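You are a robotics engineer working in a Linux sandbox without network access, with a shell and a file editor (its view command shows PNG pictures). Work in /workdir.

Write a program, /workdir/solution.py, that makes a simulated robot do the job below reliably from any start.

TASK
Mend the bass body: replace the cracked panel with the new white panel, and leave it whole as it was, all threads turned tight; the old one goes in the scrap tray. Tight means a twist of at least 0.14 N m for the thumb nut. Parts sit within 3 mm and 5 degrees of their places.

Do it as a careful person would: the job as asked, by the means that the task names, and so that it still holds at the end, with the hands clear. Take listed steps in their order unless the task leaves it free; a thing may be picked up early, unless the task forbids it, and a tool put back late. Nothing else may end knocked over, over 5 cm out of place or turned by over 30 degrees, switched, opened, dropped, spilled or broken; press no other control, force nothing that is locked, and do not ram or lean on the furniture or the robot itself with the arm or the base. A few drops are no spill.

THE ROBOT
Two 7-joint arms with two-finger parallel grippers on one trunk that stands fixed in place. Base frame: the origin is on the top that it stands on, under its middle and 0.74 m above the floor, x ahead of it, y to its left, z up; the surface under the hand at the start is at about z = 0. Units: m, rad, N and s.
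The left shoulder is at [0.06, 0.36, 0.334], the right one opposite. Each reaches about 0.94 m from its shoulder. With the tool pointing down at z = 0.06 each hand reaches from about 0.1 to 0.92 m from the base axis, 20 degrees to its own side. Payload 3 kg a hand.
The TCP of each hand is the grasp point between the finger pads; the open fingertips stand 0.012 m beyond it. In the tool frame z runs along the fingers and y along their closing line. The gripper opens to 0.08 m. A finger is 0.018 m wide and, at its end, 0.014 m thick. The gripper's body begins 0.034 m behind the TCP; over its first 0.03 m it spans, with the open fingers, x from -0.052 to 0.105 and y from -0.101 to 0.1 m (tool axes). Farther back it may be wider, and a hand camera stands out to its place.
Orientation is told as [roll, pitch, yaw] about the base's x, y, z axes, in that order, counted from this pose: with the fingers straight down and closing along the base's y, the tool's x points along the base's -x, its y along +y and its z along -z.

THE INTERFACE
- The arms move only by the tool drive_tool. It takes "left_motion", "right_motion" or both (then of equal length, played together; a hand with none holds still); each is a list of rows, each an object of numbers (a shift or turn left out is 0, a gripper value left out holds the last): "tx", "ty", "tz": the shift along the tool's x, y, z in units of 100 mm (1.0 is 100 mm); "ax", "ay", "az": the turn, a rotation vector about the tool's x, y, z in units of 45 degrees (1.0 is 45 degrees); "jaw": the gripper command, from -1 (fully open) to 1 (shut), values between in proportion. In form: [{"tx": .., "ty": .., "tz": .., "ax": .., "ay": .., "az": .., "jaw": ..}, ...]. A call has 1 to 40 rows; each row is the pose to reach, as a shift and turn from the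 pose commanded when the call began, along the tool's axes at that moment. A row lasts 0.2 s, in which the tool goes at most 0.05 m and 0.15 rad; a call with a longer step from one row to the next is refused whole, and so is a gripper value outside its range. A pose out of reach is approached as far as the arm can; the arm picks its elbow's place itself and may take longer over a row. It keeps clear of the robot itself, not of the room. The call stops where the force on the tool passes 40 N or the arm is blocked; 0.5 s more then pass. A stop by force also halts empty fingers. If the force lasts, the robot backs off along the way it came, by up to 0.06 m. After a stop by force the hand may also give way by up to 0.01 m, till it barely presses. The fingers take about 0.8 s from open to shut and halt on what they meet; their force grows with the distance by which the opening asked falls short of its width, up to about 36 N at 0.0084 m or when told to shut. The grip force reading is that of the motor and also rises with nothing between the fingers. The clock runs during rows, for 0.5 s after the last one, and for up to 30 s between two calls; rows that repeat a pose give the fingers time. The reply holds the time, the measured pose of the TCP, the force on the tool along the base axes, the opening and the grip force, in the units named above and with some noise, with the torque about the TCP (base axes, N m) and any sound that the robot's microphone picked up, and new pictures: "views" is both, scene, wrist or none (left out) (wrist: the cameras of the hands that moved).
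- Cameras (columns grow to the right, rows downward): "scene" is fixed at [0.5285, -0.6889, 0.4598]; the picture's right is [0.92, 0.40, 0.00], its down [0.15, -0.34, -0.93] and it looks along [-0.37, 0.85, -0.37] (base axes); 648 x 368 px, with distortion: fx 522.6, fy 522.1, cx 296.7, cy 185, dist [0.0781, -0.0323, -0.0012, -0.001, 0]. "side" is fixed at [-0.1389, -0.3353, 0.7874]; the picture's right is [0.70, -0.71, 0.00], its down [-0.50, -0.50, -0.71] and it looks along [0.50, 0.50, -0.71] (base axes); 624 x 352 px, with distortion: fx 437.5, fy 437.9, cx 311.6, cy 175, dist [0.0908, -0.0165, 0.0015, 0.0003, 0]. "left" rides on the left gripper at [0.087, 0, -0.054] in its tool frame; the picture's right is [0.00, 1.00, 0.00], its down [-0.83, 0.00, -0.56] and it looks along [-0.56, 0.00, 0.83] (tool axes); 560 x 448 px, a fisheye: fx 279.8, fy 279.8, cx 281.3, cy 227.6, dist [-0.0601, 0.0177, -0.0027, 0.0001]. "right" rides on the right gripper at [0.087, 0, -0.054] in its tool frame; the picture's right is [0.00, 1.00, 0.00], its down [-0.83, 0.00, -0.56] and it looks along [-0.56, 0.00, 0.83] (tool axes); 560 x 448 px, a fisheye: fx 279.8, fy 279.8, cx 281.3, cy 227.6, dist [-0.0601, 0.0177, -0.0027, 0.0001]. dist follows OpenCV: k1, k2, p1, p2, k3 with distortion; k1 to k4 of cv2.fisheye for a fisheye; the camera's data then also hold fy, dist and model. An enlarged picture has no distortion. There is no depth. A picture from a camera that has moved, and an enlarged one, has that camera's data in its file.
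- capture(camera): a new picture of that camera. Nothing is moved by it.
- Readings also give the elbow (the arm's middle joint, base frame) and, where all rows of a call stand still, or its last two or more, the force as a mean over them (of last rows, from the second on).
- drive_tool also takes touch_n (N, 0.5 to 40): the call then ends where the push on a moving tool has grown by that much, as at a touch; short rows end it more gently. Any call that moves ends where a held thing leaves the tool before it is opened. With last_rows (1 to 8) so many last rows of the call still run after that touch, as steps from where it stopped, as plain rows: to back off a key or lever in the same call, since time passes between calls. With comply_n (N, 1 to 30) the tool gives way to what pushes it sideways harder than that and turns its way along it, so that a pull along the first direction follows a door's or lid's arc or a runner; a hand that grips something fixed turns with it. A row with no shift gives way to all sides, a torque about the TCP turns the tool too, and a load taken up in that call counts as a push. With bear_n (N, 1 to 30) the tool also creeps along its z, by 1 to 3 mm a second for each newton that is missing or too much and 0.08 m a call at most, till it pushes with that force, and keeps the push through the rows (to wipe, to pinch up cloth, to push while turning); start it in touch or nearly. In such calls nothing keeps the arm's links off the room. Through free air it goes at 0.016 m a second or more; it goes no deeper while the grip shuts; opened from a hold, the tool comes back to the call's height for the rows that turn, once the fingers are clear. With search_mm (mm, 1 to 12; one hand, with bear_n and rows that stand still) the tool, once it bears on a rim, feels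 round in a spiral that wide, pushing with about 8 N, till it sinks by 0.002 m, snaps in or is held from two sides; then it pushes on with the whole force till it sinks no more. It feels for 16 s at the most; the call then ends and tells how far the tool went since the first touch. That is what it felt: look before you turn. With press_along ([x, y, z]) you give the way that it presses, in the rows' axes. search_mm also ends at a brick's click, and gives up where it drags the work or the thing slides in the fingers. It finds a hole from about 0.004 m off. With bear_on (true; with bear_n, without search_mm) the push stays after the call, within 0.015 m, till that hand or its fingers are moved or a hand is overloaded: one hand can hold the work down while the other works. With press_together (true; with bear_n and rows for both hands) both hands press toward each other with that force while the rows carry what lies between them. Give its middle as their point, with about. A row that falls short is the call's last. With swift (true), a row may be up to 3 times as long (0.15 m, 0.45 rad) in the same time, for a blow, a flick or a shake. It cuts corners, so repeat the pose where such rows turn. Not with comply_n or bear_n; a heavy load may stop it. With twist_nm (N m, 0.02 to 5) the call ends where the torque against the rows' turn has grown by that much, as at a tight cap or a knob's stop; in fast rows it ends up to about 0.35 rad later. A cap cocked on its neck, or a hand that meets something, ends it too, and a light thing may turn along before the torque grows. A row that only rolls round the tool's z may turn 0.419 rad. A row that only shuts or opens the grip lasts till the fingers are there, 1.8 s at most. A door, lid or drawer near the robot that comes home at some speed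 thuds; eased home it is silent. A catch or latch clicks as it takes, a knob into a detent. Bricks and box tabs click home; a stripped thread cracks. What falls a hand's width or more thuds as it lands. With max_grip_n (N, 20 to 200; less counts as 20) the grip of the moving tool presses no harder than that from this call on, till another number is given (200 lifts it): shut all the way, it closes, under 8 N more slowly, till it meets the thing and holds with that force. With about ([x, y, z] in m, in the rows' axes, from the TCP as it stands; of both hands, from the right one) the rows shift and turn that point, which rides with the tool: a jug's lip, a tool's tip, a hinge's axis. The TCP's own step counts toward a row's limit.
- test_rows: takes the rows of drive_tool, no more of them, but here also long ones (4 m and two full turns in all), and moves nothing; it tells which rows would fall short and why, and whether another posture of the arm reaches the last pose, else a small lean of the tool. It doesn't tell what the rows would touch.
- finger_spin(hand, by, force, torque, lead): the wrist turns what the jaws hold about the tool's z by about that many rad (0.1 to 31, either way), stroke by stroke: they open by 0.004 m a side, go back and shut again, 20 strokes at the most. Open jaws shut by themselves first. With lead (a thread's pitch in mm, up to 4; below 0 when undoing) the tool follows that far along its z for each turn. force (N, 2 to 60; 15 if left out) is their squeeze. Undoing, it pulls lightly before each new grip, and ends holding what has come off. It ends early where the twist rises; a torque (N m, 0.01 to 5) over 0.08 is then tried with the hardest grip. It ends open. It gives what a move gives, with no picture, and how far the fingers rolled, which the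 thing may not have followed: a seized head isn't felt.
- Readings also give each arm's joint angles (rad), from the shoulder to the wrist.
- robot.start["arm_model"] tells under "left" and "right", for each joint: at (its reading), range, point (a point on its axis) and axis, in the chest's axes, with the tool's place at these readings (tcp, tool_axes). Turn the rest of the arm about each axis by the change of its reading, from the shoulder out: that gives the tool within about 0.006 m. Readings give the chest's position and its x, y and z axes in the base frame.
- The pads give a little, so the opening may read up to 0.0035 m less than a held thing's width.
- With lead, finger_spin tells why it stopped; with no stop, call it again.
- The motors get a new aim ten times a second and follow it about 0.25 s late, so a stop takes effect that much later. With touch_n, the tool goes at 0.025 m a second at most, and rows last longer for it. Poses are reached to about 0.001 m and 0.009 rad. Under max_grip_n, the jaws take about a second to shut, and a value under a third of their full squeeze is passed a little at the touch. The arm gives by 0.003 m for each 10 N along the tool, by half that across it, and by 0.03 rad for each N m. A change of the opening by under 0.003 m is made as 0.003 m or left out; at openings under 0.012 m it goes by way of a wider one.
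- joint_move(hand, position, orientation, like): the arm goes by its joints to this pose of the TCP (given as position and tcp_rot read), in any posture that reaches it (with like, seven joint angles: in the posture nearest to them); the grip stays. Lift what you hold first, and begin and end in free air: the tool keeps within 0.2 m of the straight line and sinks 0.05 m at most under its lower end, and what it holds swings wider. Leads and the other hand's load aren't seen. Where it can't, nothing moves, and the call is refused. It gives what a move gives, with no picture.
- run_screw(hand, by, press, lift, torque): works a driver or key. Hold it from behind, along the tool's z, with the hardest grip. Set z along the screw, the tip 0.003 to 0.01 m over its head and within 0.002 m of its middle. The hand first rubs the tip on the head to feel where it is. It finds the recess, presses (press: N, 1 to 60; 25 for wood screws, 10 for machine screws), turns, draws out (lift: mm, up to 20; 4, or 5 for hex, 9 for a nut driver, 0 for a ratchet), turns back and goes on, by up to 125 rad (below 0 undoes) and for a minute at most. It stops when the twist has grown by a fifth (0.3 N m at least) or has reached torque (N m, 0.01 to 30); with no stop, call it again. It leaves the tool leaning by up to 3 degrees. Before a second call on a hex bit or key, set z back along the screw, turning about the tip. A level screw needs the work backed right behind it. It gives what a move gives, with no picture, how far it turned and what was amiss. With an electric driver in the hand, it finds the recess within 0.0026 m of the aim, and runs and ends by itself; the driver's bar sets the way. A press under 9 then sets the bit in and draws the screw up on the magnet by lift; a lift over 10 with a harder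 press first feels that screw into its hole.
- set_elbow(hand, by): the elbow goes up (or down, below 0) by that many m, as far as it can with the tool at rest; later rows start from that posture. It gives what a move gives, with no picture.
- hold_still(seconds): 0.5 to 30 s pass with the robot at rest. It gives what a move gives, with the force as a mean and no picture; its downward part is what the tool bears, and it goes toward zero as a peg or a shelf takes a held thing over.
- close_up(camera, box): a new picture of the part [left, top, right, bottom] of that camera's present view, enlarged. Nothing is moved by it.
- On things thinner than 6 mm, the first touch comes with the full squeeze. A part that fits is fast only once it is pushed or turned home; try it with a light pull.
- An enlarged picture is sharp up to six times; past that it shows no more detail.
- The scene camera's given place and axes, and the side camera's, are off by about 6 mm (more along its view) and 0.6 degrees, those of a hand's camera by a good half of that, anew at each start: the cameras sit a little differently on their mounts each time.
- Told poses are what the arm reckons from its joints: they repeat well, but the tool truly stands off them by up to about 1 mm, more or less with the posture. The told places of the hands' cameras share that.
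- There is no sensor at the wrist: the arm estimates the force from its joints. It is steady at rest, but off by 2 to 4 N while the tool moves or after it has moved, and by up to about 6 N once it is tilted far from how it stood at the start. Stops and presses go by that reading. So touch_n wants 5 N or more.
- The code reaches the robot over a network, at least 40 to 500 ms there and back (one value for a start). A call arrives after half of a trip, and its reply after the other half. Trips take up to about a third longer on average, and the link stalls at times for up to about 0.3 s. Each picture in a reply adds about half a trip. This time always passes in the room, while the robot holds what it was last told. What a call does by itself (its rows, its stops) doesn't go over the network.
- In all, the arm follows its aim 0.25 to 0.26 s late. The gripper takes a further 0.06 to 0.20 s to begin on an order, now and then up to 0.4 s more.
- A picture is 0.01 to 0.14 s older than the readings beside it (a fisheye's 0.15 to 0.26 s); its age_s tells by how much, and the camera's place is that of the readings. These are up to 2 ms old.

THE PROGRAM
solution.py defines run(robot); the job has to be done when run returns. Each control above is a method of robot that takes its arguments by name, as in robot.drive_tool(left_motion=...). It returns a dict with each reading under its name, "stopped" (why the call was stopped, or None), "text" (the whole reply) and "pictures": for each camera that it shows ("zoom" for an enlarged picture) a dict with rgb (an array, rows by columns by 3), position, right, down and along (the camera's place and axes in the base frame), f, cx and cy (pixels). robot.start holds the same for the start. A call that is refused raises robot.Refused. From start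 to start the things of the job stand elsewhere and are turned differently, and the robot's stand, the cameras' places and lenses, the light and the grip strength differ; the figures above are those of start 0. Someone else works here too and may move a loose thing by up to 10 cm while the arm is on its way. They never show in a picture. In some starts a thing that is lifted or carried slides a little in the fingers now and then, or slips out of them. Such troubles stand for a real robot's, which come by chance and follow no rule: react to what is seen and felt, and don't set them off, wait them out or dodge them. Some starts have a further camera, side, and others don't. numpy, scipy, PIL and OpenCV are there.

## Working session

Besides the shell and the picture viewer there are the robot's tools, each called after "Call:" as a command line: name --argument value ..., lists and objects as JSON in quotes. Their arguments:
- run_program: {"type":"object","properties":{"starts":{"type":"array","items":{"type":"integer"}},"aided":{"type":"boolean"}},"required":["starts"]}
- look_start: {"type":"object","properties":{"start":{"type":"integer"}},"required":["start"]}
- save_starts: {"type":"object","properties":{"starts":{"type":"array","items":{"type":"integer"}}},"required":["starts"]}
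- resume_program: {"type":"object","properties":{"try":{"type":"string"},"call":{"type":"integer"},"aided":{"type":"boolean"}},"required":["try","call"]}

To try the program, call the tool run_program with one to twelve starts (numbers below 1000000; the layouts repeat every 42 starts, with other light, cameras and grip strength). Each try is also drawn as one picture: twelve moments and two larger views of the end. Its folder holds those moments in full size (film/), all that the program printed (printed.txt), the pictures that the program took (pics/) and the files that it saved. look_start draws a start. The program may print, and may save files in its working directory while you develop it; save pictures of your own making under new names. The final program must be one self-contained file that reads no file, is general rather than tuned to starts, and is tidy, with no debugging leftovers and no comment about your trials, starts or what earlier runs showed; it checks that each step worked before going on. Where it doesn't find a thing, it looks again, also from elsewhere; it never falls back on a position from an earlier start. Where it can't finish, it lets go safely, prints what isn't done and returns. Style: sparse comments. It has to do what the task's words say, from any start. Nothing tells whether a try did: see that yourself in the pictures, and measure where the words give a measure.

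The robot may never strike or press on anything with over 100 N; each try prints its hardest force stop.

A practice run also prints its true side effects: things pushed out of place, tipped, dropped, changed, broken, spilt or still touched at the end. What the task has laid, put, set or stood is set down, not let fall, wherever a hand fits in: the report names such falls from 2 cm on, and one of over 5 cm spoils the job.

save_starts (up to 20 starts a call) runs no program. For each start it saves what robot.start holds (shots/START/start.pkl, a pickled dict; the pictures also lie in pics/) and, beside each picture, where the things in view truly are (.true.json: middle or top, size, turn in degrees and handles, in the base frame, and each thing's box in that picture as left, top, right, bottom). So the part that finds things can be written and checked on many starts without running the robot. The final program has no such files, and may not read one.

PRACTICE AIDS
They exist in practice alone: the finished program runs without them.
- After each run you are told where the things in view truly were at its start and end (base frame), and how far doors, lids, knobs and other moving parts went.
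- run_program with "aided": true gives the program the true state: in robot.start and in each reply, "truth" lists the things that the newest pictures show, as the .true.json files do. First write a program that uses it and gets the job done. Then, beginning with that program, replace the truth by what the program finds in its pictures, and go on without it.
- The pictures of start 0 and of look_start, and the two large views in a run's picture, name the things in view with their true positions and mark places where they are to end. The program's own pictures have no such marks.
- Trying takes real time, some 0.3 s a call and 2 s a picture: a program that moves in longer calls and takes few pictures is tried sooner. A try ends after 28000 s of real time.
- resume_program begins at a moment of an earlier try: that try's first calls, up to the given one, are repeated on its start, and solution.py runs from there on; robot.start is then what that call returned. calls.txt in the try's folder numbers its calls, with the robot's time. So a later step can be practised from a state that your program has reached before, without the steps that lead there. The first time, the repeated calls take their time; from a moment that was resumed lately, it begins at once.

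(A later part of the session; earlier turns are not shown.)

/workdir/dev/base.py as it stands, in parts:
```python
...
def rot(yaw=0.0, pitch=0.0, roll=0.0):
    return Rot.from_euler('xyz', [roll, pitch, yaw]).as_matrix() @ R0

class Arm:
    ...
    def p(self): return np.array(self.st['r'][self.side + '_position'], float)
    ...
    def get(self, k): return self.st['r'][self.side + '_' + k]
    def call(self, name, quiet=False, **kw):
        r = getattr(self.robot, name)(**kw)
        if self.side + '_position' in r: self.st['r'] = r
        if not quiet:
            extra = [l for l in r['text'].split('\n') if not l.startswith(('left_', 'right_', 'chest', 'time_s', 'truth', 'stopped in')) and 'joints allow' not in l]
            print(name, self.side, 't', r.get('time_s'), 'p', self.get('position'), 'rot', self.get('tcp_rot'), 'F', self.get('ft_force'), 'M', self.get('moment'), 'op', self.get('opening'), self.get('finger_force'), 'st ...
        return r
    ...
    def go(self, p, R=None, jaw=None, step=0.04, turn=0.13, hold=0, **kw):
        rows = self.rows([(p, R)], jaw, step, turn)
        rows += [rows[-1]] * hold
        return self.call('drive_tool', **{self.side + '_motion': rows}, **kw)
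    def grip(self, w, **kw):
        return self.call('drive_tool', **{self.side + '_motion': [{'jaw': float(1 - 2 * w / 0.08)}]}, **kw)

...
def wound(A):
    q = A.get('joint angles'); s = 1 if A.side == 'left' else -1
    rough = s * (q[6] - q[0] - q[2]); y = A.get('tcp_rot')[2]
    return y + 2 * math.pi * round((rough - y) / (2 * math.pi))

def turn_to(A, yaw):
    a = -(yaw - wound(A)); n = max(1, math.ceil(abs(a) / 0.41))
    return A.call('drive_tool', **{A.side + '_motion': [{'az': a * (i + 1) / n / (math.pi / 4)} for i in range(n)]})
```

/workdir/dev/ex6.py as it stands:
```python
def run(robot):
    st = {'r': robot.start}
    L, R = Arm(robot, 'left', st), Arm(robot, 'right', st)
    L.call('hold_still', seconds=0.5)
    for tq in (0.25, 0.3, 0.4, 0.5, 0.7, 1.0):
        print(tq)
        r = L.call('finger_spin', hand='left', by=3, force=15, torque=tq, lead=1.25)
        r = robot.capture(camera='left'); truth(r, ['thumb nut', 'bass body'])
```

```bash
cd /workdir; grep -v -e '-0.041' -e '-0.089' runs/009_start0/printed.txt | sed 's/drive_tool left//; s/stop None//; s/rot \[[^]]*\]//; s/M \[[^]]*\]//' | cut -c1-120 | sed -n '9,55p'; cat dev/base.py dev/ex6.py > solution.py
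```

```text
 t 418.6 p [0.2536, -0.1375, 0.0997]  F [-0.4, -0.3, 0.6]  op 0.0195 36.0  []
 t 420.1 p [0.2541, -0.1376, 0.086]  F [-1.0, 0.5, 0.2]  op 0.0195 36.0  []
 t 421.5 p [0.2541, -0.1373, 0.0852]  F [-1.6, 1.1, 1.2]  op 0.0195 36.1  []
 t 422.9 p [0.2541, -0.1375, 0.0829]  F [-0.6, 1.2, -0.1]  op 0.0195 36.2  []
 t 424.3 p [0.254, -0.1377, 0.0814]  F [-0.5, 0.8, -0.2]  op 0.0195 35.8  []
 t 425.7 p [0.2537, -0.1374, 0.0797]  F [-0.7, 0.8, -0.6]  op 0.0195 36.0  []
 t 427.1 p [0.2537, -0.1375, 0.0783]  F [-0.5, 1.0, -0.2]  op 0.0195 36.5  []
 t 428.5 p [0.2538, -0.1374, 0.0771]  F [-1.0, 0.9, 0.6]  op 0.0195 36.0  []
 t 429.9 p [0.2538, -0.1375, 0.077]  F [-1.8, 2.6, 4.9]  op 0.0195 36.2  []
 t 431.4 p [0.2538, -0.1375, 0.0769]  F [-2.1, 3.7, 7.7]  op 0.0195 35.8  []
 t 432.8 p [0.2538, -0.1375, 0.0769]  F [-2.6, 5.0, 10.2]  op 0.0195 36.4  []
 t 434.4 p [0.2538, -0.1375, 0.0768]  F [-3.4, 7.1, 15.2]  op 0.0195 35.7  []
 t 435.8 p [0.2537, -0.1372, 0.0759]  F [-4.2, 9.1, 16.5]  op 0.0195 35.6  ['heard: snap']
    T dome knob [0.254, -0.137, 0.071] -90.0 0
 t 437.9 p [0.2537, -0.1371, 0.0758]  F [-1.0, 0.7, -0.4]  op 0.0395 0.1  []
 t 439.2 p [0.2546, -0.1372, 0.1038]  F [-1.4, 0.6, -0.5]  op 0.0395 0.1  []
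    T dome knob [0.254, -0.137, 0.071] -90.0 0
 t 441.2 p [0.4402, -0.1706, 0.1096]  F [-0.1, -0.4, 0.6]  op 0.0356 0.2  []
 t 443.0 p [0.44, -0.1699, 0.0571]  F [-1.2, -0.4, 1.4]  op 0.0356 0.1  []
 t 444.4 p [0.44, -0.1699, 0.0572]  F [-0.9, -0.1, 1.6]  op 0.013 35.9  []
 t 445.9 p [0.4401, -0.17, 0.1005]  F [-1.1, -0.1, 0.2]  op 0.013 37.0  []
    T switch tip [0.44, -0.17, 0.097] -90.0 0
 t 448.2 p [0.2543, -0.1851, 0.1009]  F [-1.0, -0.1, -0.2]  op 0.013 35.5  []
 t 449.6 p [0.2542, -0.1854, 0.0858]  F [-2.1, 0.2, 0.1]  op 0.0127 35.8  []
 t 451.0 p [0.2542, -0.1853, 0.0842]  F [-1.7, 0.3, 0.6]  op 0.0127 36.2  []
 t 452.4 p [0.2544, -0.1853, 0.0829]  F [-1.4, 0.1, 0.7]  op 0.0127 35.8  []
 t 453.9 p [0.2543, -0.1853, 0.0812]  F [-0.6, 0.1, 0.7]  op 0.0127 35.7  []
 t 455.4 p [0.2537, -0.1854, 0.081]  F [-1.9, 2.6, 3.3]  op 0.0127 36.3  []
 t 456.7 p [0.2539, -0.1852, 0.079]  F [-1.4, 1.9, 4.0]  op 0.0127 36.2  []
 t 458.1 p [0.2539, -0.1852, 0.0785]  F [-1.5, 2.1, 4.8]  op 0.0127 35.9  []
 t 459.5 p [0.2536, -0.1851, 0.0764]  F [-1.2, 1.7, 4.5]  op 0.0127 35.8  []
 t 460.9 p [0.2538, -0.1852, 0.0755]  F [-1.2, 2.7, 7.5]  op 0.0127 36.3  []
 t 462.3 p [0.2538, -0.1852, 0.0751]  F [-1.5, 3.4, 8.7]  op 0.0127 36.0  []
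 t 463.7 p [0.2539, -0.1853, 0.0745]  F [-1.8, 4.6, 11.1]  op 0.0127 36.4  []
 t 465.2 p [0.2539, -0.1854, 0.074]  F [-1.8, 5.2, 12.7]  op 0.0127 36.2  []
 t 466.6 p [0.2537, -0.1852, 0.0699]  F [-1.8, 3.0, 7.2]  op 0.0127 36.3  ['heard: snap']
 t 468.0 p [0.2537, -0.1852, 0.0695]  F [-2.2, 3.9, 9.3]  op 0.0127 36.0  []
 t 469.5 p [0.2537, -0.1853, 0.0694]  F [-2.7, 6.2, 13.5]  op 0.0127 36.4  []
    T switch tip [0.254, -0.185, 0.066] -90.0 0
 t 471.7 p [0.2536, -0.1852, 0.0694]  F [-1.2, 1.4, 1.3]  op 0.0398 0.0  []
 t 473.1 p [0.2544, -0.1851, 0.1056]  F [-0.9, -0.7, 0.3]  op 0.0398 0.0  []
    T switch tip [0.254, -0.185, 0.066] -90.0 0
```

Call:
resume_program --try "runs/008_start0" --call 107 --aided true

```text
start 0: the program ran to its end; ended at 540 s after 13 calls; force stops 0; side effects: none; picture: runs/010_start0/film.png
truly, at the start (base frame, m): white panel middle [0.223, 0.175, 0.012], turned -90.0 degrees; thumb nut middle [0.254, -0.041, 0.056], turned -90.0 degrees; dome knob middle [0.254, -0.041, 0.071], turned -90.0 degrees; thumb nut middle [0.254, -0.089, 0.056], turned -90.0 degrees; dome knob middle [0.254, -0.089, 0.071], turned -90.0 degrees; thumb nut middle [0.254, -0.137, 0.056], turned -90.0 degrees; dome knob middle [0.254, -0.137, 0.071], turned -90.0 degrees; switch tip middle [0.254, -0.185, 0.067], turned -90.0 degrees; cracked panel middle [0.254, -0.113, 0.048], turned -90.0 degrees; scrap tray top [0.344, 0.195, 0.004], turned -84.0 degrees; leaflet middle [0.546, 0.256, 0.133], turned -90.0 degrees; bass body middle [0.349, -0.19, 0.038], turned -90.0 degrees; scrap tray middle [0.344, 0.195, 0.013], turned -84.0 degrees
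truly, at the end (base frame, m): white panel middle [0.223, 0.175, 0.012], turned -90.0 degrees; thumb nut middle [0.254, -0.041, 0.056], turned -90.0 degrees; dome knob middle [0.254, -0.041, 0.071], turned -90.0 degrees; thumb nut middle [0.254, -0.089, 0.056], turned -90.0 degrees; dome knob middle [0.254, -0.089, 0.071], turned -90.0 degrees; thumb nut middle [0.254, -0.137, 0.056], turned -74.0 degrees; dome knob middle [0.438, -0.124, 0.053], turned -90.0 degrees; switch tip middle [0.439, -0.17, 0.054], turned -90.0 degrees; cracked panel middle [0.254, -0.113, 0.048], turned -90.0 degrees; scrap tray top [0.344, 0.195, 0.004], turned -84.0 degrees; bass body middle [0.349, -0.189, 0.038], turned -90.0 degrees; scrap tray middle [0.344, 0.195, 0.013], turned -84.0 degrees; patch plug middle [0.291, -0.621, 0.007], turned 132.0 degrees; patch plug middle [0.249, -0.621, 0.007], turned 8.0 degrees; power plug middle [0.207, -0.628, 0.006], turned 8.0 degrees; patch lead middle [0.27, -0.738, 0.003]
hold_still left t 405.1 p [0.254, -0.1368, 0.0657] rot [0.0, -0.003, 3.135] F [-0.2, 0.8, -0.5] M [0.01, -0.04, 0.0] op 0.0335 0.1 stop None []
0.25
finger_spin left t 424.4 p [0.2539, -0.1373, 0.0665] rot [-0.004, -0.006, 2.225] F [0.1, 0.8, 0.4] M [-0.12, 0.04, 0.02] op 0.033 0.0 stop None ['fingers rolled: 3.002', 'strokes: 3']
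    T thumb nut [0.254, -0.041, 0.056] -90.0 0
    T thumb nut [0.254, -0.089, 0.056] -90.0 0
    T thumb nut [0.254, -0.137, 0.056] -71.0 0
    T bass body [0.349, -0.19, 0.038] -90.0 0
0.3
finger_spin left t 442.6 p [0.2536, -0.1372, 0.0678] rot [-0.002, -0.009, 1.332] F [-0.1, 0.2, 0.9] M [-0.05, -0.01, -0.09] op 0.0333 0.0 stop None ['fingers rolled: 3.002', 'strokes: 2']
    T thumb nut [0.254, -0.041, 0.056] -90.0 0
    T thumb nut [0.254, -0.089, 0.056] -90.0 0
    T thumb nut [0.254, -0.137, 0.056] -72.0 0
    T bass body [0.349, -0.19, 0.038] -90.0 0
0.4
finger_spin left t 467.1 p [0.2538, -0.1364, 0.0685] rot [0.0, -0.002, 1.468] F [-0.1, 0.8, 0.7] M [-0.04, -0.02, -0.03] op 0.033 0.0 stop None ['fingers rolled: 3.002', 'strokes: 3']
    T thumb nut [0.254, -0.041, 0.056] -90.0 0
    T thumb nut [0.254, -0.089, 0.056] -90.0 0
    T thumb nut [0.254, -0.137, 0.056] -73.0 0
    T bass body [0.349, -0.19, 0.038] -90.0 0
0.5
finger_spin left t 491.4 p [0.2548, -0.1362, 0.0696] rot [-0.002, 0.0, 1.609] F [-1.6, -1.1, 0.3] M [0.13, -0.13, 0.01] op 0.0338 0.0 stop None ['fingers rolled: 3.002', 'strokes: 3']
    T thumb nut [0.254, -0.041, 0.056] -90.0 0
    T thumb nut [0.254, -0.089, 0.056] -90.0 0
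    T thumb nut [0.254, -0.137, 0.056] -73.0 0
    T bass body [0.349, -0.189, 0.038] -90.0 0
0.7
finger_spin left t 515.2 p [0.2539, -0.1367, 0.0697] rot [-0.002, 0.005, 1.754] F [-1.3, 1.7, 0.4] M [-0.11, -0.04, -0.08] op 0.0333 0.2 stop None ['fingers rolled: 3.002', 'strokes: 3']
    T thumb nut [0.254, -0.041, 0.056] -90.0 0
    T thumb nut [0.254, -0.089, 0.056] -90.0 0
    T thumb nut [0.254, -0.137, 0.056] -73.0 0
    T bass body [0.349, -0.189, 0.038] -90.0 0
1.0
finger_spin left t 539.1 p [0.2538, -0.1366, 0.0699] rot [-0.004, 0.009, 1.892] F [-1.1, 0.1, 0.8] M [-0.04, -0.07, -0.06] op 0.0322 0.0 stop None ['fingers rolled: 3.002', 'strokes: 3']
    T thumb nut [0.254, -0.041, 0.056] -90.0 0
    T thumb nut [0.254, -0.089, 0.056] -90.0 0
    T thumb nut [0.254, -0.137, 0.056] -74.0 0
    T bass body [0.349, -0.189, 0.038] -90.0 0
```

```bash
cd /workdir; grep -v -e '-0.041' -e '-0.089' runs/010_start0/printed.txt | sed 's/drive_tool left//; s/stop None//; s/rot \[[^]]*\]//' | cut -c1-300
```

```text
hold_still left t 405.1 p [0.254, -0.1368, 0.0657]  F [-0.2, 0.8, -0.5] M [0.01, -0.04, 0.0] op 0.0335 0.1  []
0.25
finger_spin left t 424.4 p [0.2539, -0.1373, 0.0665]  F [0.1, 0.8, 0.4] M [-0.12, 0.04, 0.02] op 0.033 0.0  ['fingers rolled: 3.002', 'strokes: 3']
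    T thumb nut [0.254, -0.137, 0.056] -71.0 0
    T bass body [0.349, -0.19, 0.038] -90.0 0
0.3
finger_spin left t 442.6 p [0.2536, -0.1372, 0.0678]  F [-0.1, 0.2, 0.9] M [-0.05, -0.01, -0.09] op 0.0333 0.0  ['fingers rolled: 3.002', 'strokes: 2']
    T thumb nut [0.254, -0.137, 0.056] -72.0 0
    T bass body [0.349, -0.19, 0.038] -90.0 0
0.4
finger_spin left t 467.1 p [0.2538, -0.1364, 0.0685]  F [-0.1, 0.8, 0.7] M [-0.04, -0.02, -0.03] op 0.033 0.0  ['fingers rolled: 3.002', 'strokes: 3']
    T thumb nut [0.254, -0.137, 0.056] -73.0 0
    T bass body [0.349, -0.19, 0.038] -90.0 0
0.5
finger_spin left t 491.4 p [0.2548, -0.1362, 0.0696]  F [-1.6, -1.1, 0.3] M [0.13, -0.13, 0.01] op 0.0338 0.0  ['fingers rolled: 3.002', 'strokes: 3']
    T thumb nut [0.254, -0.137, 0.056] -73.0 0
    T bass body [0.349, -0.189, 0.038] -90.0 0
0.7
finger_spin left t 515.2 p [0.2539, -0.1367, 0.0697]  F [-1.3, 1.7, 0.4] M [-0.11, -0.04, -0.08] op 0.0333 0.2  ['fingers rolled: 3.002', 'strokes: 3']
    T thumb nut [0.254, -0.137, 0.056] -73.0 0
    T bass body [0.349, -0.189, 0.038] -90.0 0
1.0
finger_spin left t 539.1 p [0.2538, -0.1366, 0.0699]  F [-1.1, 0.1, 0.8] M [-0.04, -0.07, -0.06] op 0.0322 0.0  ['fingers rolled: 3.002', 'strokes: 3']
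    T thumb nut [0.254, -0.137, 0.056] -74.0 0
    T bass body [0.349, -0.189, 0.038] -90.0 0
```

```bash
cd /workdir; cat > dev/ex7.py <<'E'
def run(robot):
    st = {'r': robot.start}
    L, R = Arm(robot, 'left', st), Arm(robot, 'right', st)
    L.call('hold_still', seconds=0.5)
    turn_to(L, -1.2)
    L.go([0.2541, -0.1371, 0.0653], rot(-1.2), hold=2)
    L.grip(0.0)
    def step(deg, pic):
        r = L.call('drive_tool', quiet=True, left_motion=[{'az': deg / 45}] * 4, **({'views': 'wrist'} if pic else {}))
        y = [t['yaw'] for t in r.get('truth', []) if t['name'] == 'thumb nut' and abs(t['centre'][1] + 0.137) < 0.01]
        print(round(math.degrees(L.get('tcp_rot')[2]), 1), L.get('position'), 'Mz', L.get('moment')[2], L.get('opening'), L.get('finger_force'), y if pic else '')
    for i in range(10): step(-3, i % 2)
    print('back')
    for i in range(22): step(3, i % 2)
E
cat dev/base.py dev/ex7.py > solution.py
```

```text
(no output)
```

Call:
resume_program --try "runs/008_start0" --call 107 --aided true

```text
start 0: the program ran to its end; ended at 464 s after 36 calls; force stops 0; side effects: gb nut3 is still touched; picture: runs/011_start0/film.png
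truly, at the start (base frame, m): white panel middle [0.223, 0.175, 0.012], turned -90.0 degrees; thumb nut middle [0.254, -0.041, 0.056], turned -90.0 degrees; dome knob middle [0.254, -0.041, 0.071], turned -90.0 degrees; thumb nut middle [0.254, -0.089, 0.056], turned -90.0 degrees; dome knob middle [0.254, -0.089, 0.071], turned -90.0 degrees; thumb nut middle [0.254, -0.137, 0.056], turned -90.0 degrees; dome knob middle [0.254, -0.137, 0.071], turned -90.0 degrees; switch tip middle [0.254, -0.185, 0.067], turned -90.0 degrees; cracked panel middle [0.254, -0.113, 0.048], turned -90.0 degrees; scrap tray top [0.344, 0.195, 0.004], turned -84.0 degrees; leaflet middle [0.546, 0.256, 0.133], turned -90.0 degrees; bass body middle [0.349, -0.19, 0.038], turned -90.0 degrees; scrap tray middle [0.344, 0.195, 0.013], turned -84.0 degrees
truly, at the end (base frame, m): white panel middle [0.223, 0.175, 0.012], turned -90.0 degrees; thumb nut middle [0.254, -0.041, 0.056], turned -90.0 degrees; dome knob middle [0.254, -0.041, 0.071], turned -90.0 degrees; thumb nut middle [0.254, -0.089, 0.056], turned -90.0 degrees; dome knob middle [0.254, -0.089, 0.071], turned -90.0 degrees; thumb nut middle [0.254, -0.137, 0.056], turned -80.0 degrees; dome knob middle [0.438, -0.124, 0.053], turned -90.0 degrees; switch tip middle [0.44, -0.17, 0.054], turned -90.0 degrees; cracked panel middle [0.254, -0.113, 0.048], turned -90.0 degrees; scrap tray top [0.344, 0.195, 0.004], turned -84.0 degrees; bass body middle [0.349, -0.19, 0.038], turned -90.0 degrees; scrap tray middle [0.344, 0.195, 0.013], turned -84.0 degrees; patch plug middle [0.291, -0.621, 0.007], turned 132.0 degrees; patch plug middle [0.249, -0.621, 0.007], turned 8.0 degrees; power plug middle [0.207, -0.628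, 0.006], turned 8.0 degrees; patch lead middle [0.27, -0.738, 0.003]
hold_still left t 405.1 p [0.254, -0.1368, 0.0657] rot [0.0, -0.003, 3.135] F [-0.3, 0.8, -0.4] M [0.01, -0.04, 0.0] op 0.0335 0.1 stop None []
drive_tool left t 406.9 p [0.254, -0.1369, 0.0656] rot [-0.005, -0.002, -1.194] F [0.3, 0.5, -0.4] M [-0.06, 0.07, 0.02] op 0.0335 0.0 stop None []
drive_tool left t 408.4 p [0.2538, -0.1369, 0.0655] rot [0.005, 0.0, -1.211] F [0.0, 0.9, 0.3] M [0.02, 0.01, -0.01] op 0.0335 0.0 stop None []
drive_tool left t 409.7 p [0.2536, -0.1368, 0.0654] rot [0.003, 0.009, -1.211] F [-1.0, 1.2, 0.1] M [0.01, -0.12, 0.01] op 0.0203 36.1 stop None []
-66.3 [0.2536, -0.1368, 0.0654] Mz 0.01 0.0203 35.9 
-63.4 [0.2536, -0.1368, 0.0654] Mz 0.03 0.0203 36.1 [-64.0]
-60.5 [0.2536, -0.1368, 0.0654] Mz 0.03 0.0203 35.7 
-57.5 [0.2536, -0.1368, 0.0654] Mz -0.02 0.0203 36.0 [-58.0]
-54.3 [0.2536, -0.1368, 0.0654] Mz 0.04 0.0203 36.0 
-51.3 [0.2536, -0.1368, 0.0654] Mz 0.07 0.0203 36.1 [-52.0]
-48.2 [0.2536, -0.1368, 0.0655] Mz 0.03 0.0203 36.4 
-45.2 [0.2536, -0.1368, 0.0655] Mz 0.07 0.0203 36.0 [-46.0]
-42.3 [0.2536, -0.1368, 0.0655] Mz -0.01 0.0203 36.2 
-39.2 [0.2536, -0.1368, 0.0655] Mz -0.02 0.0203 35.9 [-40.0]
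back
-42.4 [0.2536, -0.1368, 0.0655] Mz -0.03 0.0203 36.1 
-45.2 [0.2536, -0.1368, 0.0655] Mz -0.11 0.0203 36.2 [-46.0]
-48.2 [0.2536, -0.1368, 0.0655] Mz 0.03 0.0203 35.8 
-51.4 [0.2536, -0.1368, 0.0655] Mz 0.0 0.0203 35.6 [-52.0]
-54.1 [0.2536, -0.1368, 0.0654] Mz 0.09 0.0203 36.4 
-57.3 [0.2536, -0.1368, 0.0654] Mz 0.12 0.0203 36.2 [-58.0]
-60.3 [0.2536, -0.1368, 0.0654] Mz 0.0 0.0203 36.1 
-63.1 [0.2536, -0.1368, 0.0654] Mz 0.02 0.0203 36.0 [-64.0]
-66.2 [0.2536, -0.1368, 0.0654] Mz -0.03 0.0203 35.8 
-69.0 [0.2536, -0.1368, 0.0654] Mz -0.03 0.0203 35.6 [-69.0]
-72.0 [0.2536, -0.1368, 0.0654] Mz 0.06 0.0203 36.1 
-74.8 [0.2536, -0.1368, 0.0654] Mz 0.08 0.0203 36.6 [-73.0]
-78.0 [0.2536, -0.1369, 0.0654] Mz 0.04 0.0203 35.7 
-81.0 [0.2536, -0.1369, 0.0654] Mz 0.08 0.0203 36.6 [-78.0]
-83.7 [0.2536, -0.137, 0.0654] Mz 0.12 0.0205 35.8 
-86.9 [0.2536, -0.137, 0.0654] Mz 0.06 0.0205 36.2 [-79.0]
-89.9 [0.2536, -0.1369, 0.0654] Mz 0.1 0.0208 35.9 
-93.0 [0.2536, -0.1369, 0.0654] Mz 0.05 0.0211 35.7 [-79.0]
-95.9 [0.2536, -0.1369, 0.0654] Mz 0.21 0.0211 36.5 
-99.1 [0.2536, -0.1369, 0.0654] Mz 0.05 0.0211 36.2 [-80.0]
-102.0 [0.2535, -0.1369, 0.0654] Mz 0.03 0.0211 35.9 
-105.5 [0.2536, -0.1368, 0.0654] Mz 0.11 0.0208 35.8 [-80.0]
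```

```bash
cd /workdir; tail -34 runs/011_start0/printed.txt | cut -c1-150
```

```text
drive_tool left t 409.7 p [0.2536, -0.1368, 0.0654] rot [0.003, 0.009, -1.211] F [-1.0, 1.2, 0.1] M [0.01, -0.12, 0.01] op 0.0203 36.1 stop None []
-66.3 [0.2536, -0.1368, 0.0654] Mz 0.01 0.0203 35.9 
-63.4 [0.2536, -0.1368, 0.0654] Mz 0.03 0.0203 36.1 [-64.0]
-60.5 [0.2536, -0.1368, 0.0654] Mz 0.03 0.0203 35.7 
-57.5 [0.2536, -0.1368, 0.0654] Mz -0.02 0.0203 36.0 [-58.0]
-54.3 [0.2536, -0.1368, 0.0654] Mz 0.04 0.0203 36.0 
-51.3 [0.2536, -0.1368, 0.0654] Mz 0.07 0.0203 36.1 [-52.0]
-48.2 [0.2536, -0.1368, 0.0655] Mz 0.03 0.0203 36.4 
-45.2 [0.2536, -0.1368, 0.0655] Mz 0.07 0.0203 36.0 [-46.0]
-42.3 [0.2536, -0.1368, 0.0655] Mz -0.01 0.0203 36.2 
-39.2 [0.2536, -0.1368, 0.0655] Mz -0.02 0.0203 35.9 [-40.0]
back
-42.4 [0.2536, -0.1368, 0.0655] Mz -0.03 0.0203 36.1 
-45.2 [0.2536, -0.1368, 0.0655] Mz -0.11 0.0203 36.2 [-46.0]
-48.2 [0.2536, -0.1368, 0.0655] Mz 0.03 0.0203 35.8 
-51.4 [0.2536, -0.1368, 0.0655] Mz 0.0 0.0203 35.6 [-52.0]
-54.1 [0.2536, -0.1368, 0.0654] Mz 0.09 0.0203 36.4 
-57.3 [0.2536, -0.1368, 0.0654] Mz 0.12 0.0203 36.2 [-58.0]
-60.3 [0.2536, -0.1368, 0.0654] Mz 0.0 0.0203 36.1 
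-63.1 [0.2536, -0.1368, 0.0654] Mz 0.02 0.0203 36.0 [-64.0]
-66.2 [0.2536, -0.1368, 0.0654] Mz -0.03 0.0203 35.8 
-69.0 [0.2536, -0.1368, 0.0654] Mz -0.03 0.0203 35.6 [-69.0]
-72.0 [0.2536, -0.1368, 0.0654] Mz 0.06 0.0203 36.1 
-74.8 [0.2536, -0.1368, 0.0654] Mz 0.08 0.0203 36.6 [-73.0]
-78.0 [0.2536, -0.1369, 0.0654] Mz 0.04 0.0203 35.7 
-81.0 [0.2536, -0.1369, 0.0654] Mz 0.08 0.0203 36.6 [-78.0]
-83.7 [0.2536, -0.137, 0.0654] Mz 0.12 0.0205 35.8 
-86.9 [0.2536, -0.137, 0.0654] Mz 0.06 0.0205 36.2 [-79.0]
-89.9 [0.2536, -0.1369, 0.0654] Mz 0.1 0.0208 35.9 
-93.0 [0.2536, -0.1369, 0.0654] Mz 0.05 0.0211 35.7 [-79.0]
-95.9 [0.2536, -0.1369, 0.0654] Mz 0.21 0.0211 36.5 
-99.1 [0.2536, -0.1369, 0.0654] Mz 0.05 0.0211 36.2 [-80.0]
-102.0 [0.2535, -0.1369, 0.0654] Mz 0.03 0.0211 35.9 
-105.5 [0.2536, -0.1368, 0.0654] Mz 0.11 0.0208 35.8 [-80.0]
```

```bash
cd /workdir; cat > dev/ex8.py <<'E'
def run(robot):
    st = {'r': robot.start}
    L, R = Arm(robot, 'left', st), Arm(robot, 'right', st)
    L.call('hold_still', seconds=0.5)
    turn_to(L, -1.2)
    L.go([0.2541, -0.1371, 0.0653], rot(-1.2), hold=2)
    L.grip(0.0)
    def nut(r): return [t['yaw'] for t in r.get('truth', []) if t['name'] == 'thumb nut' and abs(t['centre'][1] + 0.137) < 0.01]
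    def mz(n=6): return round(float(np.mean([L.call('hold_still', quiet=True, seconds=0.5)['left_moment'][2] for i in range(n)])), 3)
    for X, per in ((0.06, 1.2), (0.1, 1.2), (0.14, 1.2), (0.17, 1.2), (0.2, 1.2), (0.24, 1.2), (0.3, 1.2), (0.2, 3), (0.24, 3), (0.3, 3)):
        r = L.call('drive_tool', quiet=True, left_motion=[{'az': -5 * (i + 1) / 45} for i in range(5)], views='wrist')
        n0 = nut(r)
        L.grip(0.03, quiet=True); L.go([0.2541, -0.1371, 0.0653], rot(-1.2), hold=1, quiet=True); L.grip(0.0, quiet=True)
        y0 = math.degrees(L.get('tcp_rot')[2]); m0 = mz()
        r = L.call('drive_tool', quiet=True, left_motion=[{'az': per * (i + 1) / 45} for i in range(40 if per < 2 else 25)], twist_nm=X, views='wrist')
        print(X, per, 'nut', n0, nut(r), 'hand turned', round(y0 - math.degrees(L.get('tcp_rot')[2]), 1), 'Mz', m0, r['left_moment'][2], mz(), L.get('opening'), str(r['stopped'])[:100])
E
cat dev/base.py dev/ex8.py > solution.py
```

```text
(no output)
```

Call:
resume_program --try "runs/008_start0" --call 107 --aided true

```text
start 0: the program ran to its end; ended at 692 s after 174 calls; force stops 0; side effects: gb nut3 is still touched; picture: runs/012_start0/film.png
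truly, at the start (base frame, m): white panel middle [0.223, 0.175, 0.012], turned -90.0 degrees; thumb nut middle [0.254, -0.041, 0.056], turned -90.0 degrees; dome knob middle [0.254, -0.041, 0.071], turned -90.0 degrees; thumb nut middle [0.254, -0.089, 0.056], turned -90.0 degrees; dome knob middle [0.254, -0.089, 0.071], turned -90.0 degrees; thumb nut middle [0.254, -0.137, 0.056], turned -90.0 degrees; dome knob middle [0.254, -0.137, 0.071], turned -90.0 degrees; switch tip middle [0.254, -0.185, 0.067], turned -90.0 degrees; cracked panel middle [0.254, -0.113, 0.048], turned -90.0 degrees; scrap tray top [0.344, 0.195, 0.004], turned -84.0 degrees; leaflet middle [0.546, 0.256, 0.133], turned -90.0 degrees; bass body middle [0.349, -0.19, 0.038], turned -90.0 degrees; scrap tray middle [0.344, 0.195, 0.013], turned -84.0 degrees
truly, at the end (base frame, m): white panel middle [0.223, 0.175, 0.012], turned -90.0 degrees; thumb nut middle [0.254, -0.041, 0.056], turned -90.0 degrees; dome knob middle [0.254, -0.041, 0.071], turned -90.0 degrees; thumb nut middle [0.254, -0.089, 0.056], turned -90.0 degrees; dome knob middle [0.254, -0.089, 0.071], turned -90.0 degrees; thumb nut middle [0.254, -0.137, 0.056], turned -77.0 degrees; dome knob middle [0.438, -0.124, 0.053], turned -90.0 degrees; switch tip middle [0.44, -0.17, 0.054], turned -90.0 degrees; cracked panel middle [0.254, -0.113, 0.048], turned -90.0 degrees; scrap tray top [0.344, 0.195, 0.004], turned -84.0 degrees; bass body middle [0.349, -0.19, 0.038], turned -90.0 degrees; scrap tray middle [0.344, 0.195, 0.013], turned -84.0 degrees; patch plug middle [0.291, -0.621, 0.007], turned 132.0 degrees; patch plug middle [0.249, -0.621, 0.007], turned 8.0 degrees; power plug middle [0.207, -0.628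, 0.006], turned 8.0 degrees; patch lead middle [0.27, -0.738, 0.003]
hold_still left t 405.1 p [0.254, -0.1368, 0.0657] rot [0.0, -0.003, 3.135] F [-0.3, 0.8, -0.4] M [0.01, -0.04, 0.0] op 0.0335 0.1 stop None []
drive_tool left t 406.9 p [0.254, -0.1369, 0.0656] rot [-0.005, -0.002, -1.194] F [0.3, 0.5, -0.4] M [-0.06, 0.07, 0.02] op 0.0335 0.0 stop None []
drive_tool left t 408.4 p [0.2538, -0.1369, 0.0655] rot [0.005, 0.0, -1.211] F [-0.1, 0.7, 0.2] M [0.05, 0.0, -0.01] op 0.0335 0.0 stop None []
drive_tool left t 409.7 p [0.2536, -0.1368, 0.0654] rot [0.003, 0.009, -1.211] F [-0.7, 1.0, 0.2] M [-0.02, -0.05, 0.07] op 0.0203 36.1 stop None []
0.06 1.2 nut [-45.0] [-52.0] hand turned 6.6 Mz -0.047 -0.02 -0.002 0.0208 stopped in row 7 (left hand): the torque grew by the amount asked; the commanded pose is now the mea
0.1 1.2 nut [-27.0] [-33.0] hand turned 5.8 Mz -0.09 -0.01 0.005 0.0203 stopped in row 6 (left hand): the torque grew by the amount asked; the commanded pose is now the mea
0.14 1.2 nut [-8.0] [-56.0] hand turned 47.9 Mz 0.028 0.05 0.028 0.0208 None
0.17 1.2 nut [-31.0] [-70.0] hand turned 38.8 Mz 0.075 -0.09 0.033 0.0203 stopped in row 34 (left hand): the torque grew by the amount asked; the commanded pose is now the me
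0.2 1.2 nut [-46.0] [-65.0] hand turned 20.6 Mz 0.008 -0.06 -0.002 0.0208 stopped in row 18 (left hand): the torque grew by the amount asked; the commanded pose is now the me
0.24 1.2 nut [-40.0] [-66.0] hand turned 32.0 Mz -0.063 0.05 0.027 0.0203 stopped in row 28 (left hand): the torque grew by the amount asked; the commanded pose is now the me
0.3 1.2 nut [-41.0] [-73.0] hand turned 41.5 Mz 0.018 -0.03 0.06 0.0203 stopped in row 36 (left hand): the torque grew by the amount asked; the commanded pose is now the me
0.2 3 nut [-49.0] [-68.0] hand turned 18.8 Mz -0.072 -0.18 -0.053 0.0211 stopped in row 7 (left hand): the torque grew by the amount asked; the commanded pose is now the mea
0.24 3 nut [-42.0] [-69.0] hand turned 35.5 Mz -0.023 -0.14 -0.0 0.0203 stopped in row 13 (left hand): the torque grew by the amount asked; the commanded pose is now the me
0.3 3 nut [-43.0] [-77.0] hand turned 45.6 Mz -0.007 -0.06 0.055 0.0203 stopped in row 17 (left hand): the torque grew by the amount asked; the commanded pose is now the me
```

```bash
cd /workdir; tail -5 runs/006_start0/calls.txt; cat > dev/ex9.py <<'E'
def run(robot):
    st = {'r': robot.start}
    L, R = Arm(robot, 'left', st), Arm(robot, 'right', st)
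    L.call('hold_still', seconds=0.5)
    L.grip(0.0)
    def nut(r): return [t['yaw'] for t in r.get('truth', []) if t['name'] == 'thumb nut' and abs(t['centre'][1] + 0.137) < 0.01]
    def step(deg, n=4):
        r = L.call('drive_tool', quiet=True, left_motion=[{'az': deg / 45}] * n, views='wrist')
        print(round(math.degrees(L.get('tcp_rot')[2]), 1), L.get('position'), L.get('tcp_rot')[:2], 'Mz', L.get('moment')[2], L.get('opening'), L.get('finger_force'), nut(r))
    for i in range(16): step(4)
    print('back')
    for i in range(14): step(-4)
    print('again')
    for i in range(8): step(20, 1)
E
cat dev/base.py dev/ex9.py > solution.py
```

```text
51 72.7 s close_up
52 73.2 s close_up
53 94.8 s finger_spin
54 95.1 s capture
55 95.6 s close_up
```

Call:
resume_program --try "runs/006_start0" --call 52 --aided true

```text
start 0: the program ran to its end; ended at 139 s after 40 calls; force stops 0; side effects: gb nut3 is still touched; picture: runs/013_start0/film.png
truly, at the start (base frame, m): white panel middle [0.223, 0.175, 0.012], turned -90.0 degrees; thumb nut middle [0.254, -0.041, 0.056], turned -90.0 degrees; dome knob middle [0.254, -0.041, 0.071], turned -90.0 degrees; thumb nut middle [0.254, -0.089, 0.056], turned -90.0 degrees; dome knob middle [0.254, -0.089, 0.071], turned -90.0 degrees; thumb nut middle [0.254, -0.137, 0.056], turned -90.0 degrees; dome knob middle [0.254, -0.137, 0.071], turned -90.0 degrees; switch tip middle [0.254, -0.185, 0.067], turned -90.0 degrees; cracked panel middle [0.254, -0.113, 0.048], turned -90.0 degrees; scrap tray top [0.344, 0.195, 0.004], turned -84.0 degrees; leaflet middle [0.546, 0.256, 0.133], turned -90.0 degrees; bass body middle [0.349, -0.19, 0.038], turned -90.0 degrees; scrap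 tray middle [0.344, 0.195, 0.013], turned -84.0 degrees
truly, at the end (base frame, m): white panel middle [0.223, 0.175, 0.012], turned -90.0 degrees; thumb nut middle [0.254, -0.041, 0.056], turned -90.0 degrees; dome knob middle [0.254, -0.041, 0.071], turned -90.0 degrees; thumb nut middle [0.254, -0.089, 0.056], turned -90.0 degrees; dome knob middle [0.254, -0.089, 0.071], turned -90.0 degrees; thumb nut middle [0.254, -0.137, 0.056], turned -110.0 degrees; dome knob middle [0.438, -0.124, 0.053], turned -90.0 degrees; switch tip middle [0.44, -0.17, 0.054], turned -90.0 degrees; cracked panel middle [0.254, -0.113, 0.048], turned -90.0 degrees; scrap tray top [0.344, 0.195, 0.004], turned -84.0 degrees; bass body middle [0.349, -0.19, 0.038], turned -90.0 degrees; scrap tray middle [0.344, 0.195, 0.013], turned -84.0 degrees; patch plug middle [0.291, -0.621, 0.007], turned 132.0 degrees; patch plug middle [0.249, -0.621, 0.007], turned 8.0 degrees; power plug middle [0.207, -0.628, 0.006], turned 8.0 degrees; patch lead middle [0.27, -0.738, 0.003]
]
-117.7 [0.2539, -0.1371, 0.0653] [-0.004, -0.007] Mz 0.17 0.0208 35.8 [-108.0]
-122.0 [0.2535, -0.1377, 0.0653] [-0.004, -0.006] Mz 0.16 0.0211 35.8 [-108.0]
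-125.9 [0.2538, -0.1373, 0.0653] [-0.003, -0.005] Mz 0.28 0.0211 36.3 [-108.0]
-129.9 [0.2537, -0.1374, 0.0653] [-0.003, -0.005] Mz 0.11 0.0211 35.6 [-108.0]
-134.3 [0.254, -0.137, 0.0653] [-0.003, -0.005] Mz 0.13 0.0208 36.4 [-108.0]
-138.0 [0.2536, -0.1374, 0.0653] [-0.003, -0.003] Mz -0.03 0.0205 35.3 [-108.0]
-142.1 [0.2539, -0.1372, 0.0653] [-0.003, -0.004] Mz -0.07 0.0203 36.2 [-108.0]
-146.1 [0.2536, -0.1374, 0.0652] [-0.005, -0.005] Mz 0.21 0.0203 35.9 [-108.0]
-149.6 [0.2539, -0.1371, 0.0652] [-0.005, -0.005] Mz 0.39 0.0205 36.2 [-109.0]
-153.8 [0.2534, -0.1374, 0.0652] [-0.005, -0.005] Mz 0.24 0.0208 35.8 [-109.0]
back
-150.4 [0.254, -0.1371, 0.0652] [-0.002, -0.007] Mz 0.04 0.0203 36.3 [-109.0]
-146.3 [0.2546, -0.1367, 0.0652] [-0.005, -0.005] Mz -0.09 0.0203 36.1 [-109.0]
-142.5 [0.2547, -0.1365, 0.0651] [-0.003, -0.003] Mz -0.24 0.0203 35.7 [-109.0]
-138.7 [0.2545, -0.1366, 0.0651] [-0.005, 0.0] Mz -0.16 0.0203 35.9 [-106.0]
-134.5 [0.2544, -0.1365, 0.0651] [-0.003, -0.002] Mz -0.18 0.0203 35.9 [-102.0]
-130.4 [0.2544, -0.1365, 0.0651] [-0.005, 0.002] Mz -0.15 0.0203 36.1 [-98.0]
-126.4 [0.2543, -0.1365, 0.0651] [-0.003, 0.002] Mz -0.14 0.0203 35.7 [-94.0]
-122.4 [0.2543, -0.1365, 0.0651] [-0.005, 0.003] Mz -0.08 0.0203 36.0 [-90.0]
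-118.1 [0.2543, -0.1364, 0.0651] [-0.003, 0.002] Mz -0.09 0.0203 35.8 [-85.0]
-114.1 [0.2542, -0.1364, 0.0652] [-0.005, 0.003] Mz -0.1 0.0203 36.0 [-81.0]
-110.2 [0.2542, -0.1364, 0.0652] [-0.003, 0.002] Mz 0.01 0.0203 36.4 [-77.0]
-106.2 [0.2541, -0.1364, 0.0652] [-0.005, 0.0] Mz 0.0 0.0203 36.0 [-73.0]
-102.2 [0.2541, -0.1364, 0.0652] [-0.007, 0.002] Mz 0.0 0.0203 36.8 [-69.0]
-98.1 [0.254, -0.1364, 0.0653] [-0.009, 0.0] Mz 0.03 0.0203 36.0 [-64.0]
again
-118.1 [0.2542, -0.1365, 0.0653] [-0.007, -0.002] Mz -0.09 0.0203 35.9 [-84.0]
-137.8 [0.2541, -0.1369, 0.0653] [0.0, -0.002] Mz 0.22 0.0203 36.3 [-101.0]
-157.7 [0.2535, -0.1372, 0.0651] [-0.003, -0.002] Mz 0.26 0.0211 36.2 [-109.0]
-178.3 [0.2535, -0.1372, 0.0651] [0.0, -0.005] Mz 0.01 0.0203 35.8 [-109.0]
162.2 [0.2545, -0.1372, 0.0656] [-0.002, -0.004] Mz 0.3 0.0211 35.7 [-109.0]
141.9 [0.2541, -0.1371, 0.0658] [-0.002, -0.002] Mz 0.14 0.0203 35.8 [-109.0]
121.8 [0.254, -0.1372, 0.0659] [0.002, -0.004] Mz 0.16 0.0211 35.8 [-109.0]
102.2 [0.254, -0.137, 0.0657] [0.007, 0.0] Mz 0.34 0.0203 36.1 [-110.0]
```

```bash
cd /workdir; head -18 runs/013_start0/printed.txt | cut -c1-150
```

```text
hold_still left t 74.6 p [0.2545, -0.1371, 0.0654] rot [-0.004, -0.003, -1.572] F [0.1, 0.3, 0.8] M [-0.01, -0.03, 0.06] op 0.0325 0.1 stop None []
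drive_tool left t 76.0 p [0.2539, -0.1373, 0.0653] rot [-0.004, -0.001, -1.572] F [-3.0, 0.2, 1.2] M [0.03, -0.1, 0.07] op 0.0203 35.5 stop None []
-94.0 [0.2538, -0.1373, 0.0653] [-0.004, -0.002] Mz 0.07 0.0203 36.1 [-94.0]
-97.8 [0.2538, -0.1373, 0.0653] [-0.002, -0.002] Mz 0.23 0.0203 36.1 [-98.0]
-102.0 [0.2538, -0.1373, 0.0653] [-0.002, -0.002] Mz 0.16 0.0203 36.3 [-101.0]
-105.8 [0.2538, -0.1372, 0.0653] [0.0, -0.002] Mz 0.3 0.0203 35.9 [-104.0]
-109.7 [0.2538, -0.1374, 0.0653] [-0.002, 0.0] Mz 0.32 0.0203 36.3 [-106.0]
-113.7 [0.2538, -0.1373, 0.0653] [0.0, 0.0] Mz 0.32 0.0205 35.6 [-108.0]
-117.7 [0.2539, -0.1371, 0.0653] [-0.004, -0.007] Mz 0.17 0.0208 35.8 [-108.0]
-122.0 [0.2535, -0.1377, 0.0653] [-0.004, -0.006] Mz 0.16 0.0211 35.8 [-108.0]
-125.9 [0.2538, -0.1373, 0.0653] [-0.003, -0.005] Mz 0.28 0.0211 36.3 [-108.0]
-129.9 [0.2537, -0.1374, 0.0653] [-0.003, -0.005] Mz 0.11 0.0211 35.6 [-108.0]
-134.3 [0.254, -0.137, 0.0653] [-0.003, -0.005] Mz 0.13 0.0208 36.4 [-108.0]
-138.0 [0.2536, -0.1374, 0.0653] [-0.003, -0.003] Mz -0.03 0.0205 35.3 [-108.0]
-142.1 [0.2539, -0.1372, 0.0653] [-0.003, -0.004] Mz -0.07 0.0203 36.2 [-108.0]
-146.1 [0.2536, -0.1374, 0.0652] [-0.005, -0.005] Mz 0.21 0.0203 35.9 [-108.0]
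-149.6 [0.2539, -0.1371, 0.0652] [-0.005, -0.005] Mz 0.39 0.0205 36.2 [-109.0]
-153.8 [0.2534, -0.1374, 0.0652] [-0.005, -0.005] Mz 0.24 0.0208 35.8 [-109.0]
```

```bash
cd /workdir; cat > dev/ex9b.py <<'E'
def run(robot):
    st = {'r': robot.start}
    L, R = Arm(robot, 'left', st), Arm(robot, 'right', st)
    L.call('hold_still', seconds=0.5, quiet=True)
    def nut(r): return [t['yaw'] for t in r.get('truth', []) if t['name'] == 'thumb nut' and abs(t['centre'][1] + 0.137) < 0.01]
    def steps(deg, k):
        o = []
        for i in range(k):
            r = L.call('drive_tool', quiet=True, left_motion=[{'az': deg / 45}] * 4, views='wrist')
            o.append(f"{math.degrees(L.get('tcp_rot')[2]):.0f}/{nut(r)[0]:.0f}:{L.get('moment')[2]:.2f}")
        print(' '.join(o), L.get('position'), L.get('opening'), L.get('ft_force'))
    for yaw, z, kw in ((-1.57 + 0.35, 0.0653, {}), (-1.57, 0.0648, {'max_grip_n': 200})):
        L.grip(0.03, quiet=True)
        L.go([0.2541, -0.1371, z + 0.003], rot(-1.9), hold=1, quiet=True) if kw else turn_to(L, yaw)
        L.go([0.2541, -0.1371, z], rot(yaw), hold=2, quiet=True)
        L.grip(0.0, **kw)
        steps(4, 11)
        steps(-4, 13)
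E
cat dev/base.py dev/ex9b.py > solution.py
```

```text
(no output)
```

Call:
resume_program --try "runs/008_start0" --call 107 --aided true

```text
start 0: the program ran to its end; ended at 503 s after 57 calls; force stops 0; side effects: gb nut3 is still touched; picture: runs/014_start0/film.png
truly, at the start (base frame, m): white panel middle [0.223, 0.175, 0.012], turned -90.0 degrees; thumb nut middle [0.254, -0.041, 0.056], turned -90.0 degrees; dome knob middle [0.254, -0.041, 0.071], turned -90.0 degrees; thumb nut middle [0.254, -0.089, 0.056], turned -90.0 degrees; dome knob middle [0.254, -0.089, 0.071], turned -90.0 degrees; thumb nut middle [0.254, -0.137, 0.056], turned -90.0 degrees; dome knob middle [0.254, -0.137, 0.071], turned -90.0 degrees; switch tip middle [0.254, -0.185, 0.067], turned -90.0 degrees; cracked panel middle [0.254, -0.113, 0.048], turned -90.0 degrees; scrap tray top [0.344, 0.195, 0.004], turned -84.0 degrees; leaflet middle [0.546, 0.256, 0.133], turned -90.0 degrees; bass body middle [0.349, -0.19, 0.038], turned -90.0 degrees; scrap tray middle [0.344, 0.195, 0.013], turned -84.0 degrees
truly, at the end (base frame, m): white panel middle [0.223, 0.175, 0.012], turned -90.0 degrees; thumb nut middle [0.254, -0.041, 0.056], turned -90.0 degrees; dome knob middle [0.254, -0.041, 0.071], turned -90.0 degrees; thumb nut middle [0.254, -0.089, 0.056], turned -90.0 degrees; dome knob middle [0.254, -0.089, 0.071], turned -90.0 degrees; thumb nut middle [0.254, -0.137, 0.056], turned -12.0 degrees; dome knob middle [0.438, -0.124, 0.053], turned -90.0 degrees; switch tip middle [0.44, -0.17, 0.054], turned -90.0 degrees; cracked panel middle [0.254, -0.113, 0.048], turned -90.0 degrees; scrap tray top [0.344, 0.195, 0.004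], turned -84.0 degrees; bass body middle [0.349, -0.19, 0.038], turned -90.0 degrees; scrap tray middle [0.344, 0.195, 0.013], turned -84.0 degrees; patch plug middle [0.291, -0.621, 0.007], turned 132.0 degrees; patch plug middle [0.249, -0.621, 0.007], turned 8.0 degrees; power plug middle [0.207, -0.628, 0.006], turned 8.0 degrees; patch lead middle [0.27, -0.738, 0.003]
drive_tool left t 408.5 p [0.254, -0.1367, 0.0655] rot [-0.005, -0.002, -1.215] F [-1.5, 1.0, 1.0] M [-0.11, -0.13, 0.01] op 0.0296 0.1 stop None []
drive_tool left t 411.1 p [0.2536, -0.1371, 0.0657] rot [0.003, 0.0, -1.225] F [-3.5, 1.2, 3.1] M [0.09, -0.18, -0.06] op 0.0203 36.1 stop None []
-74/-73:0.08 -78/-76:0.14 -82/-78:0.16 -86/-79:0.26 -90/-79:0.28 -94/-79:0.31 -98/-79:0.18 -102/-79:0.05 -107/-79:0.01 -111/-79:-0.14 -114/-79:-0.08 [0.2537, -0.1368, 0.0656] 0.0203 [-4.7, 2.6, 3.0]
-111/-78:-0.18 -107/-74:-0.24 -103/-70:-0.15 -99/-66:-0.13 -94/-61:-0.07 -90/-57:0.02 -86/-53:-0.08 -83/-49:-0.01 -78/-45:0.05 -74/-41:0.00 -70/-37:0.00 -67/-33:0.06 -63/-29:-0.10 [0.2538, -0.1371, 0.0657] 0.0203 [-1.0, 1.8, 1.0]
drive_tool left t 460.1 p [0.2538, -0.1374, 0.0647] rot [0.0, 0.0, -1.573] F [1.1, 0.6, 0.1] M [0.07, 0.01, 0.04] op 0.0208 36.4 stop None []
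-94/-32:0.02 -98/-36:0.05 -102/-40:0.09 -106/-44:0.04 -110/-48:0.02 -114/-52:0.01 -118/-56:-0.02 -122/-60:0.01 -126/-63:0.01 -130/-62:-0.11 -134/-64:0.01 [0.2534, -0.1373, 0.0646] 0.0203 [-0.9, -0.3, -0.2]
-130/-60:-0.08 -126/-56:-0.10 -122/-52:-0.08 -118/-48:0.08 -114/-44:-0.07 -110/-39:0.06 -106/-36:0.08 -102/-31:0.03 -98/-28:0.08 -94/-23:-0.03 -90/-20:-0.01 -86/-15:-0.06 -82/-12:0.00 [0.2539, -0.1375, 0.0648] 0.0203 [0.5, 0.0, -0.5]
```

```bash
cd /workdir; cat > dev/ex10.py <<'E'
def run(robot):
    st = {'r': robot.start}
    L, R = Arm(robot, 'left', st), Arm(robot, 'right', st)
    T = {t['name']: np.array(t['centre']) for t in robot.start['truth'] if 'centre' in t}
    P = T['cracked panel']; h = math.pi / 2
    def go(A, p, yaw, pic=True):
        a = -(yaw - wound(A)); p0, Rs = A.p, A.R
        n = max(1, math.ceil(abs(a) / 0.13), math.ceil(np.linalg.norm(p - p0) / 0.04))
        y0 = wound(A)
        rows = A.rows([(p0 + (np.array(p) - p0) * (i + 1) / n, rot(y0 - a * (i + 1) / n)) for i in range(n)], step=0.049, turn=0.149)
        return A.call('drive_tool', **{A.side + '_motion': rows + [rows[-1]] * 2}, **({'views': 'wrist'} if pic else {}))
    go(R, [0.45, -0.48, 0.35], 0, False)
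    go(L, [L.p[0] - 0.05, L.p[1], 0.35], 0, False)
    go(L, [0.30, -0.05, 0.30], -h)
    go(L, [P[0], P[1], 0.15], -h)
    robot.close_up(camera='left', box=[180, 100, 380, 300])
    go(L, [P[0], P[1], 0.15], 0)
    go(L, [P[0], P[1], 0.15], -2 * h)
    go(L, [P[0], P[1], 0.15], -4.2)
    go(L, [P[0], P[1] - 0.09, 0.13], -h)
    go(L, [P[0] + 0.13, P[1], 0.16], -h)
    go(L, [0.33, 0.1, 0.35], -1.0, False)
    go(L, [0.40, 0.55, 0.38], 0, False)
    go(R, [0.33, 0.15, 0.32], h)
    Q = [P[0] + 0.04, P[1] + 0.04, 0.16]
    go(R, [Q[0], Q[1], 0.22], h, False)
    go(R, Q, h)
    go(R, Q, 0)
    go(R, Q, 2 * h)
    go(R, [P[0] + 0.04, P[1] + 0.2, 0.2], h)
E
cat dev/base.py dev/ex10.py > solution.py
```

```text
(no output)
```

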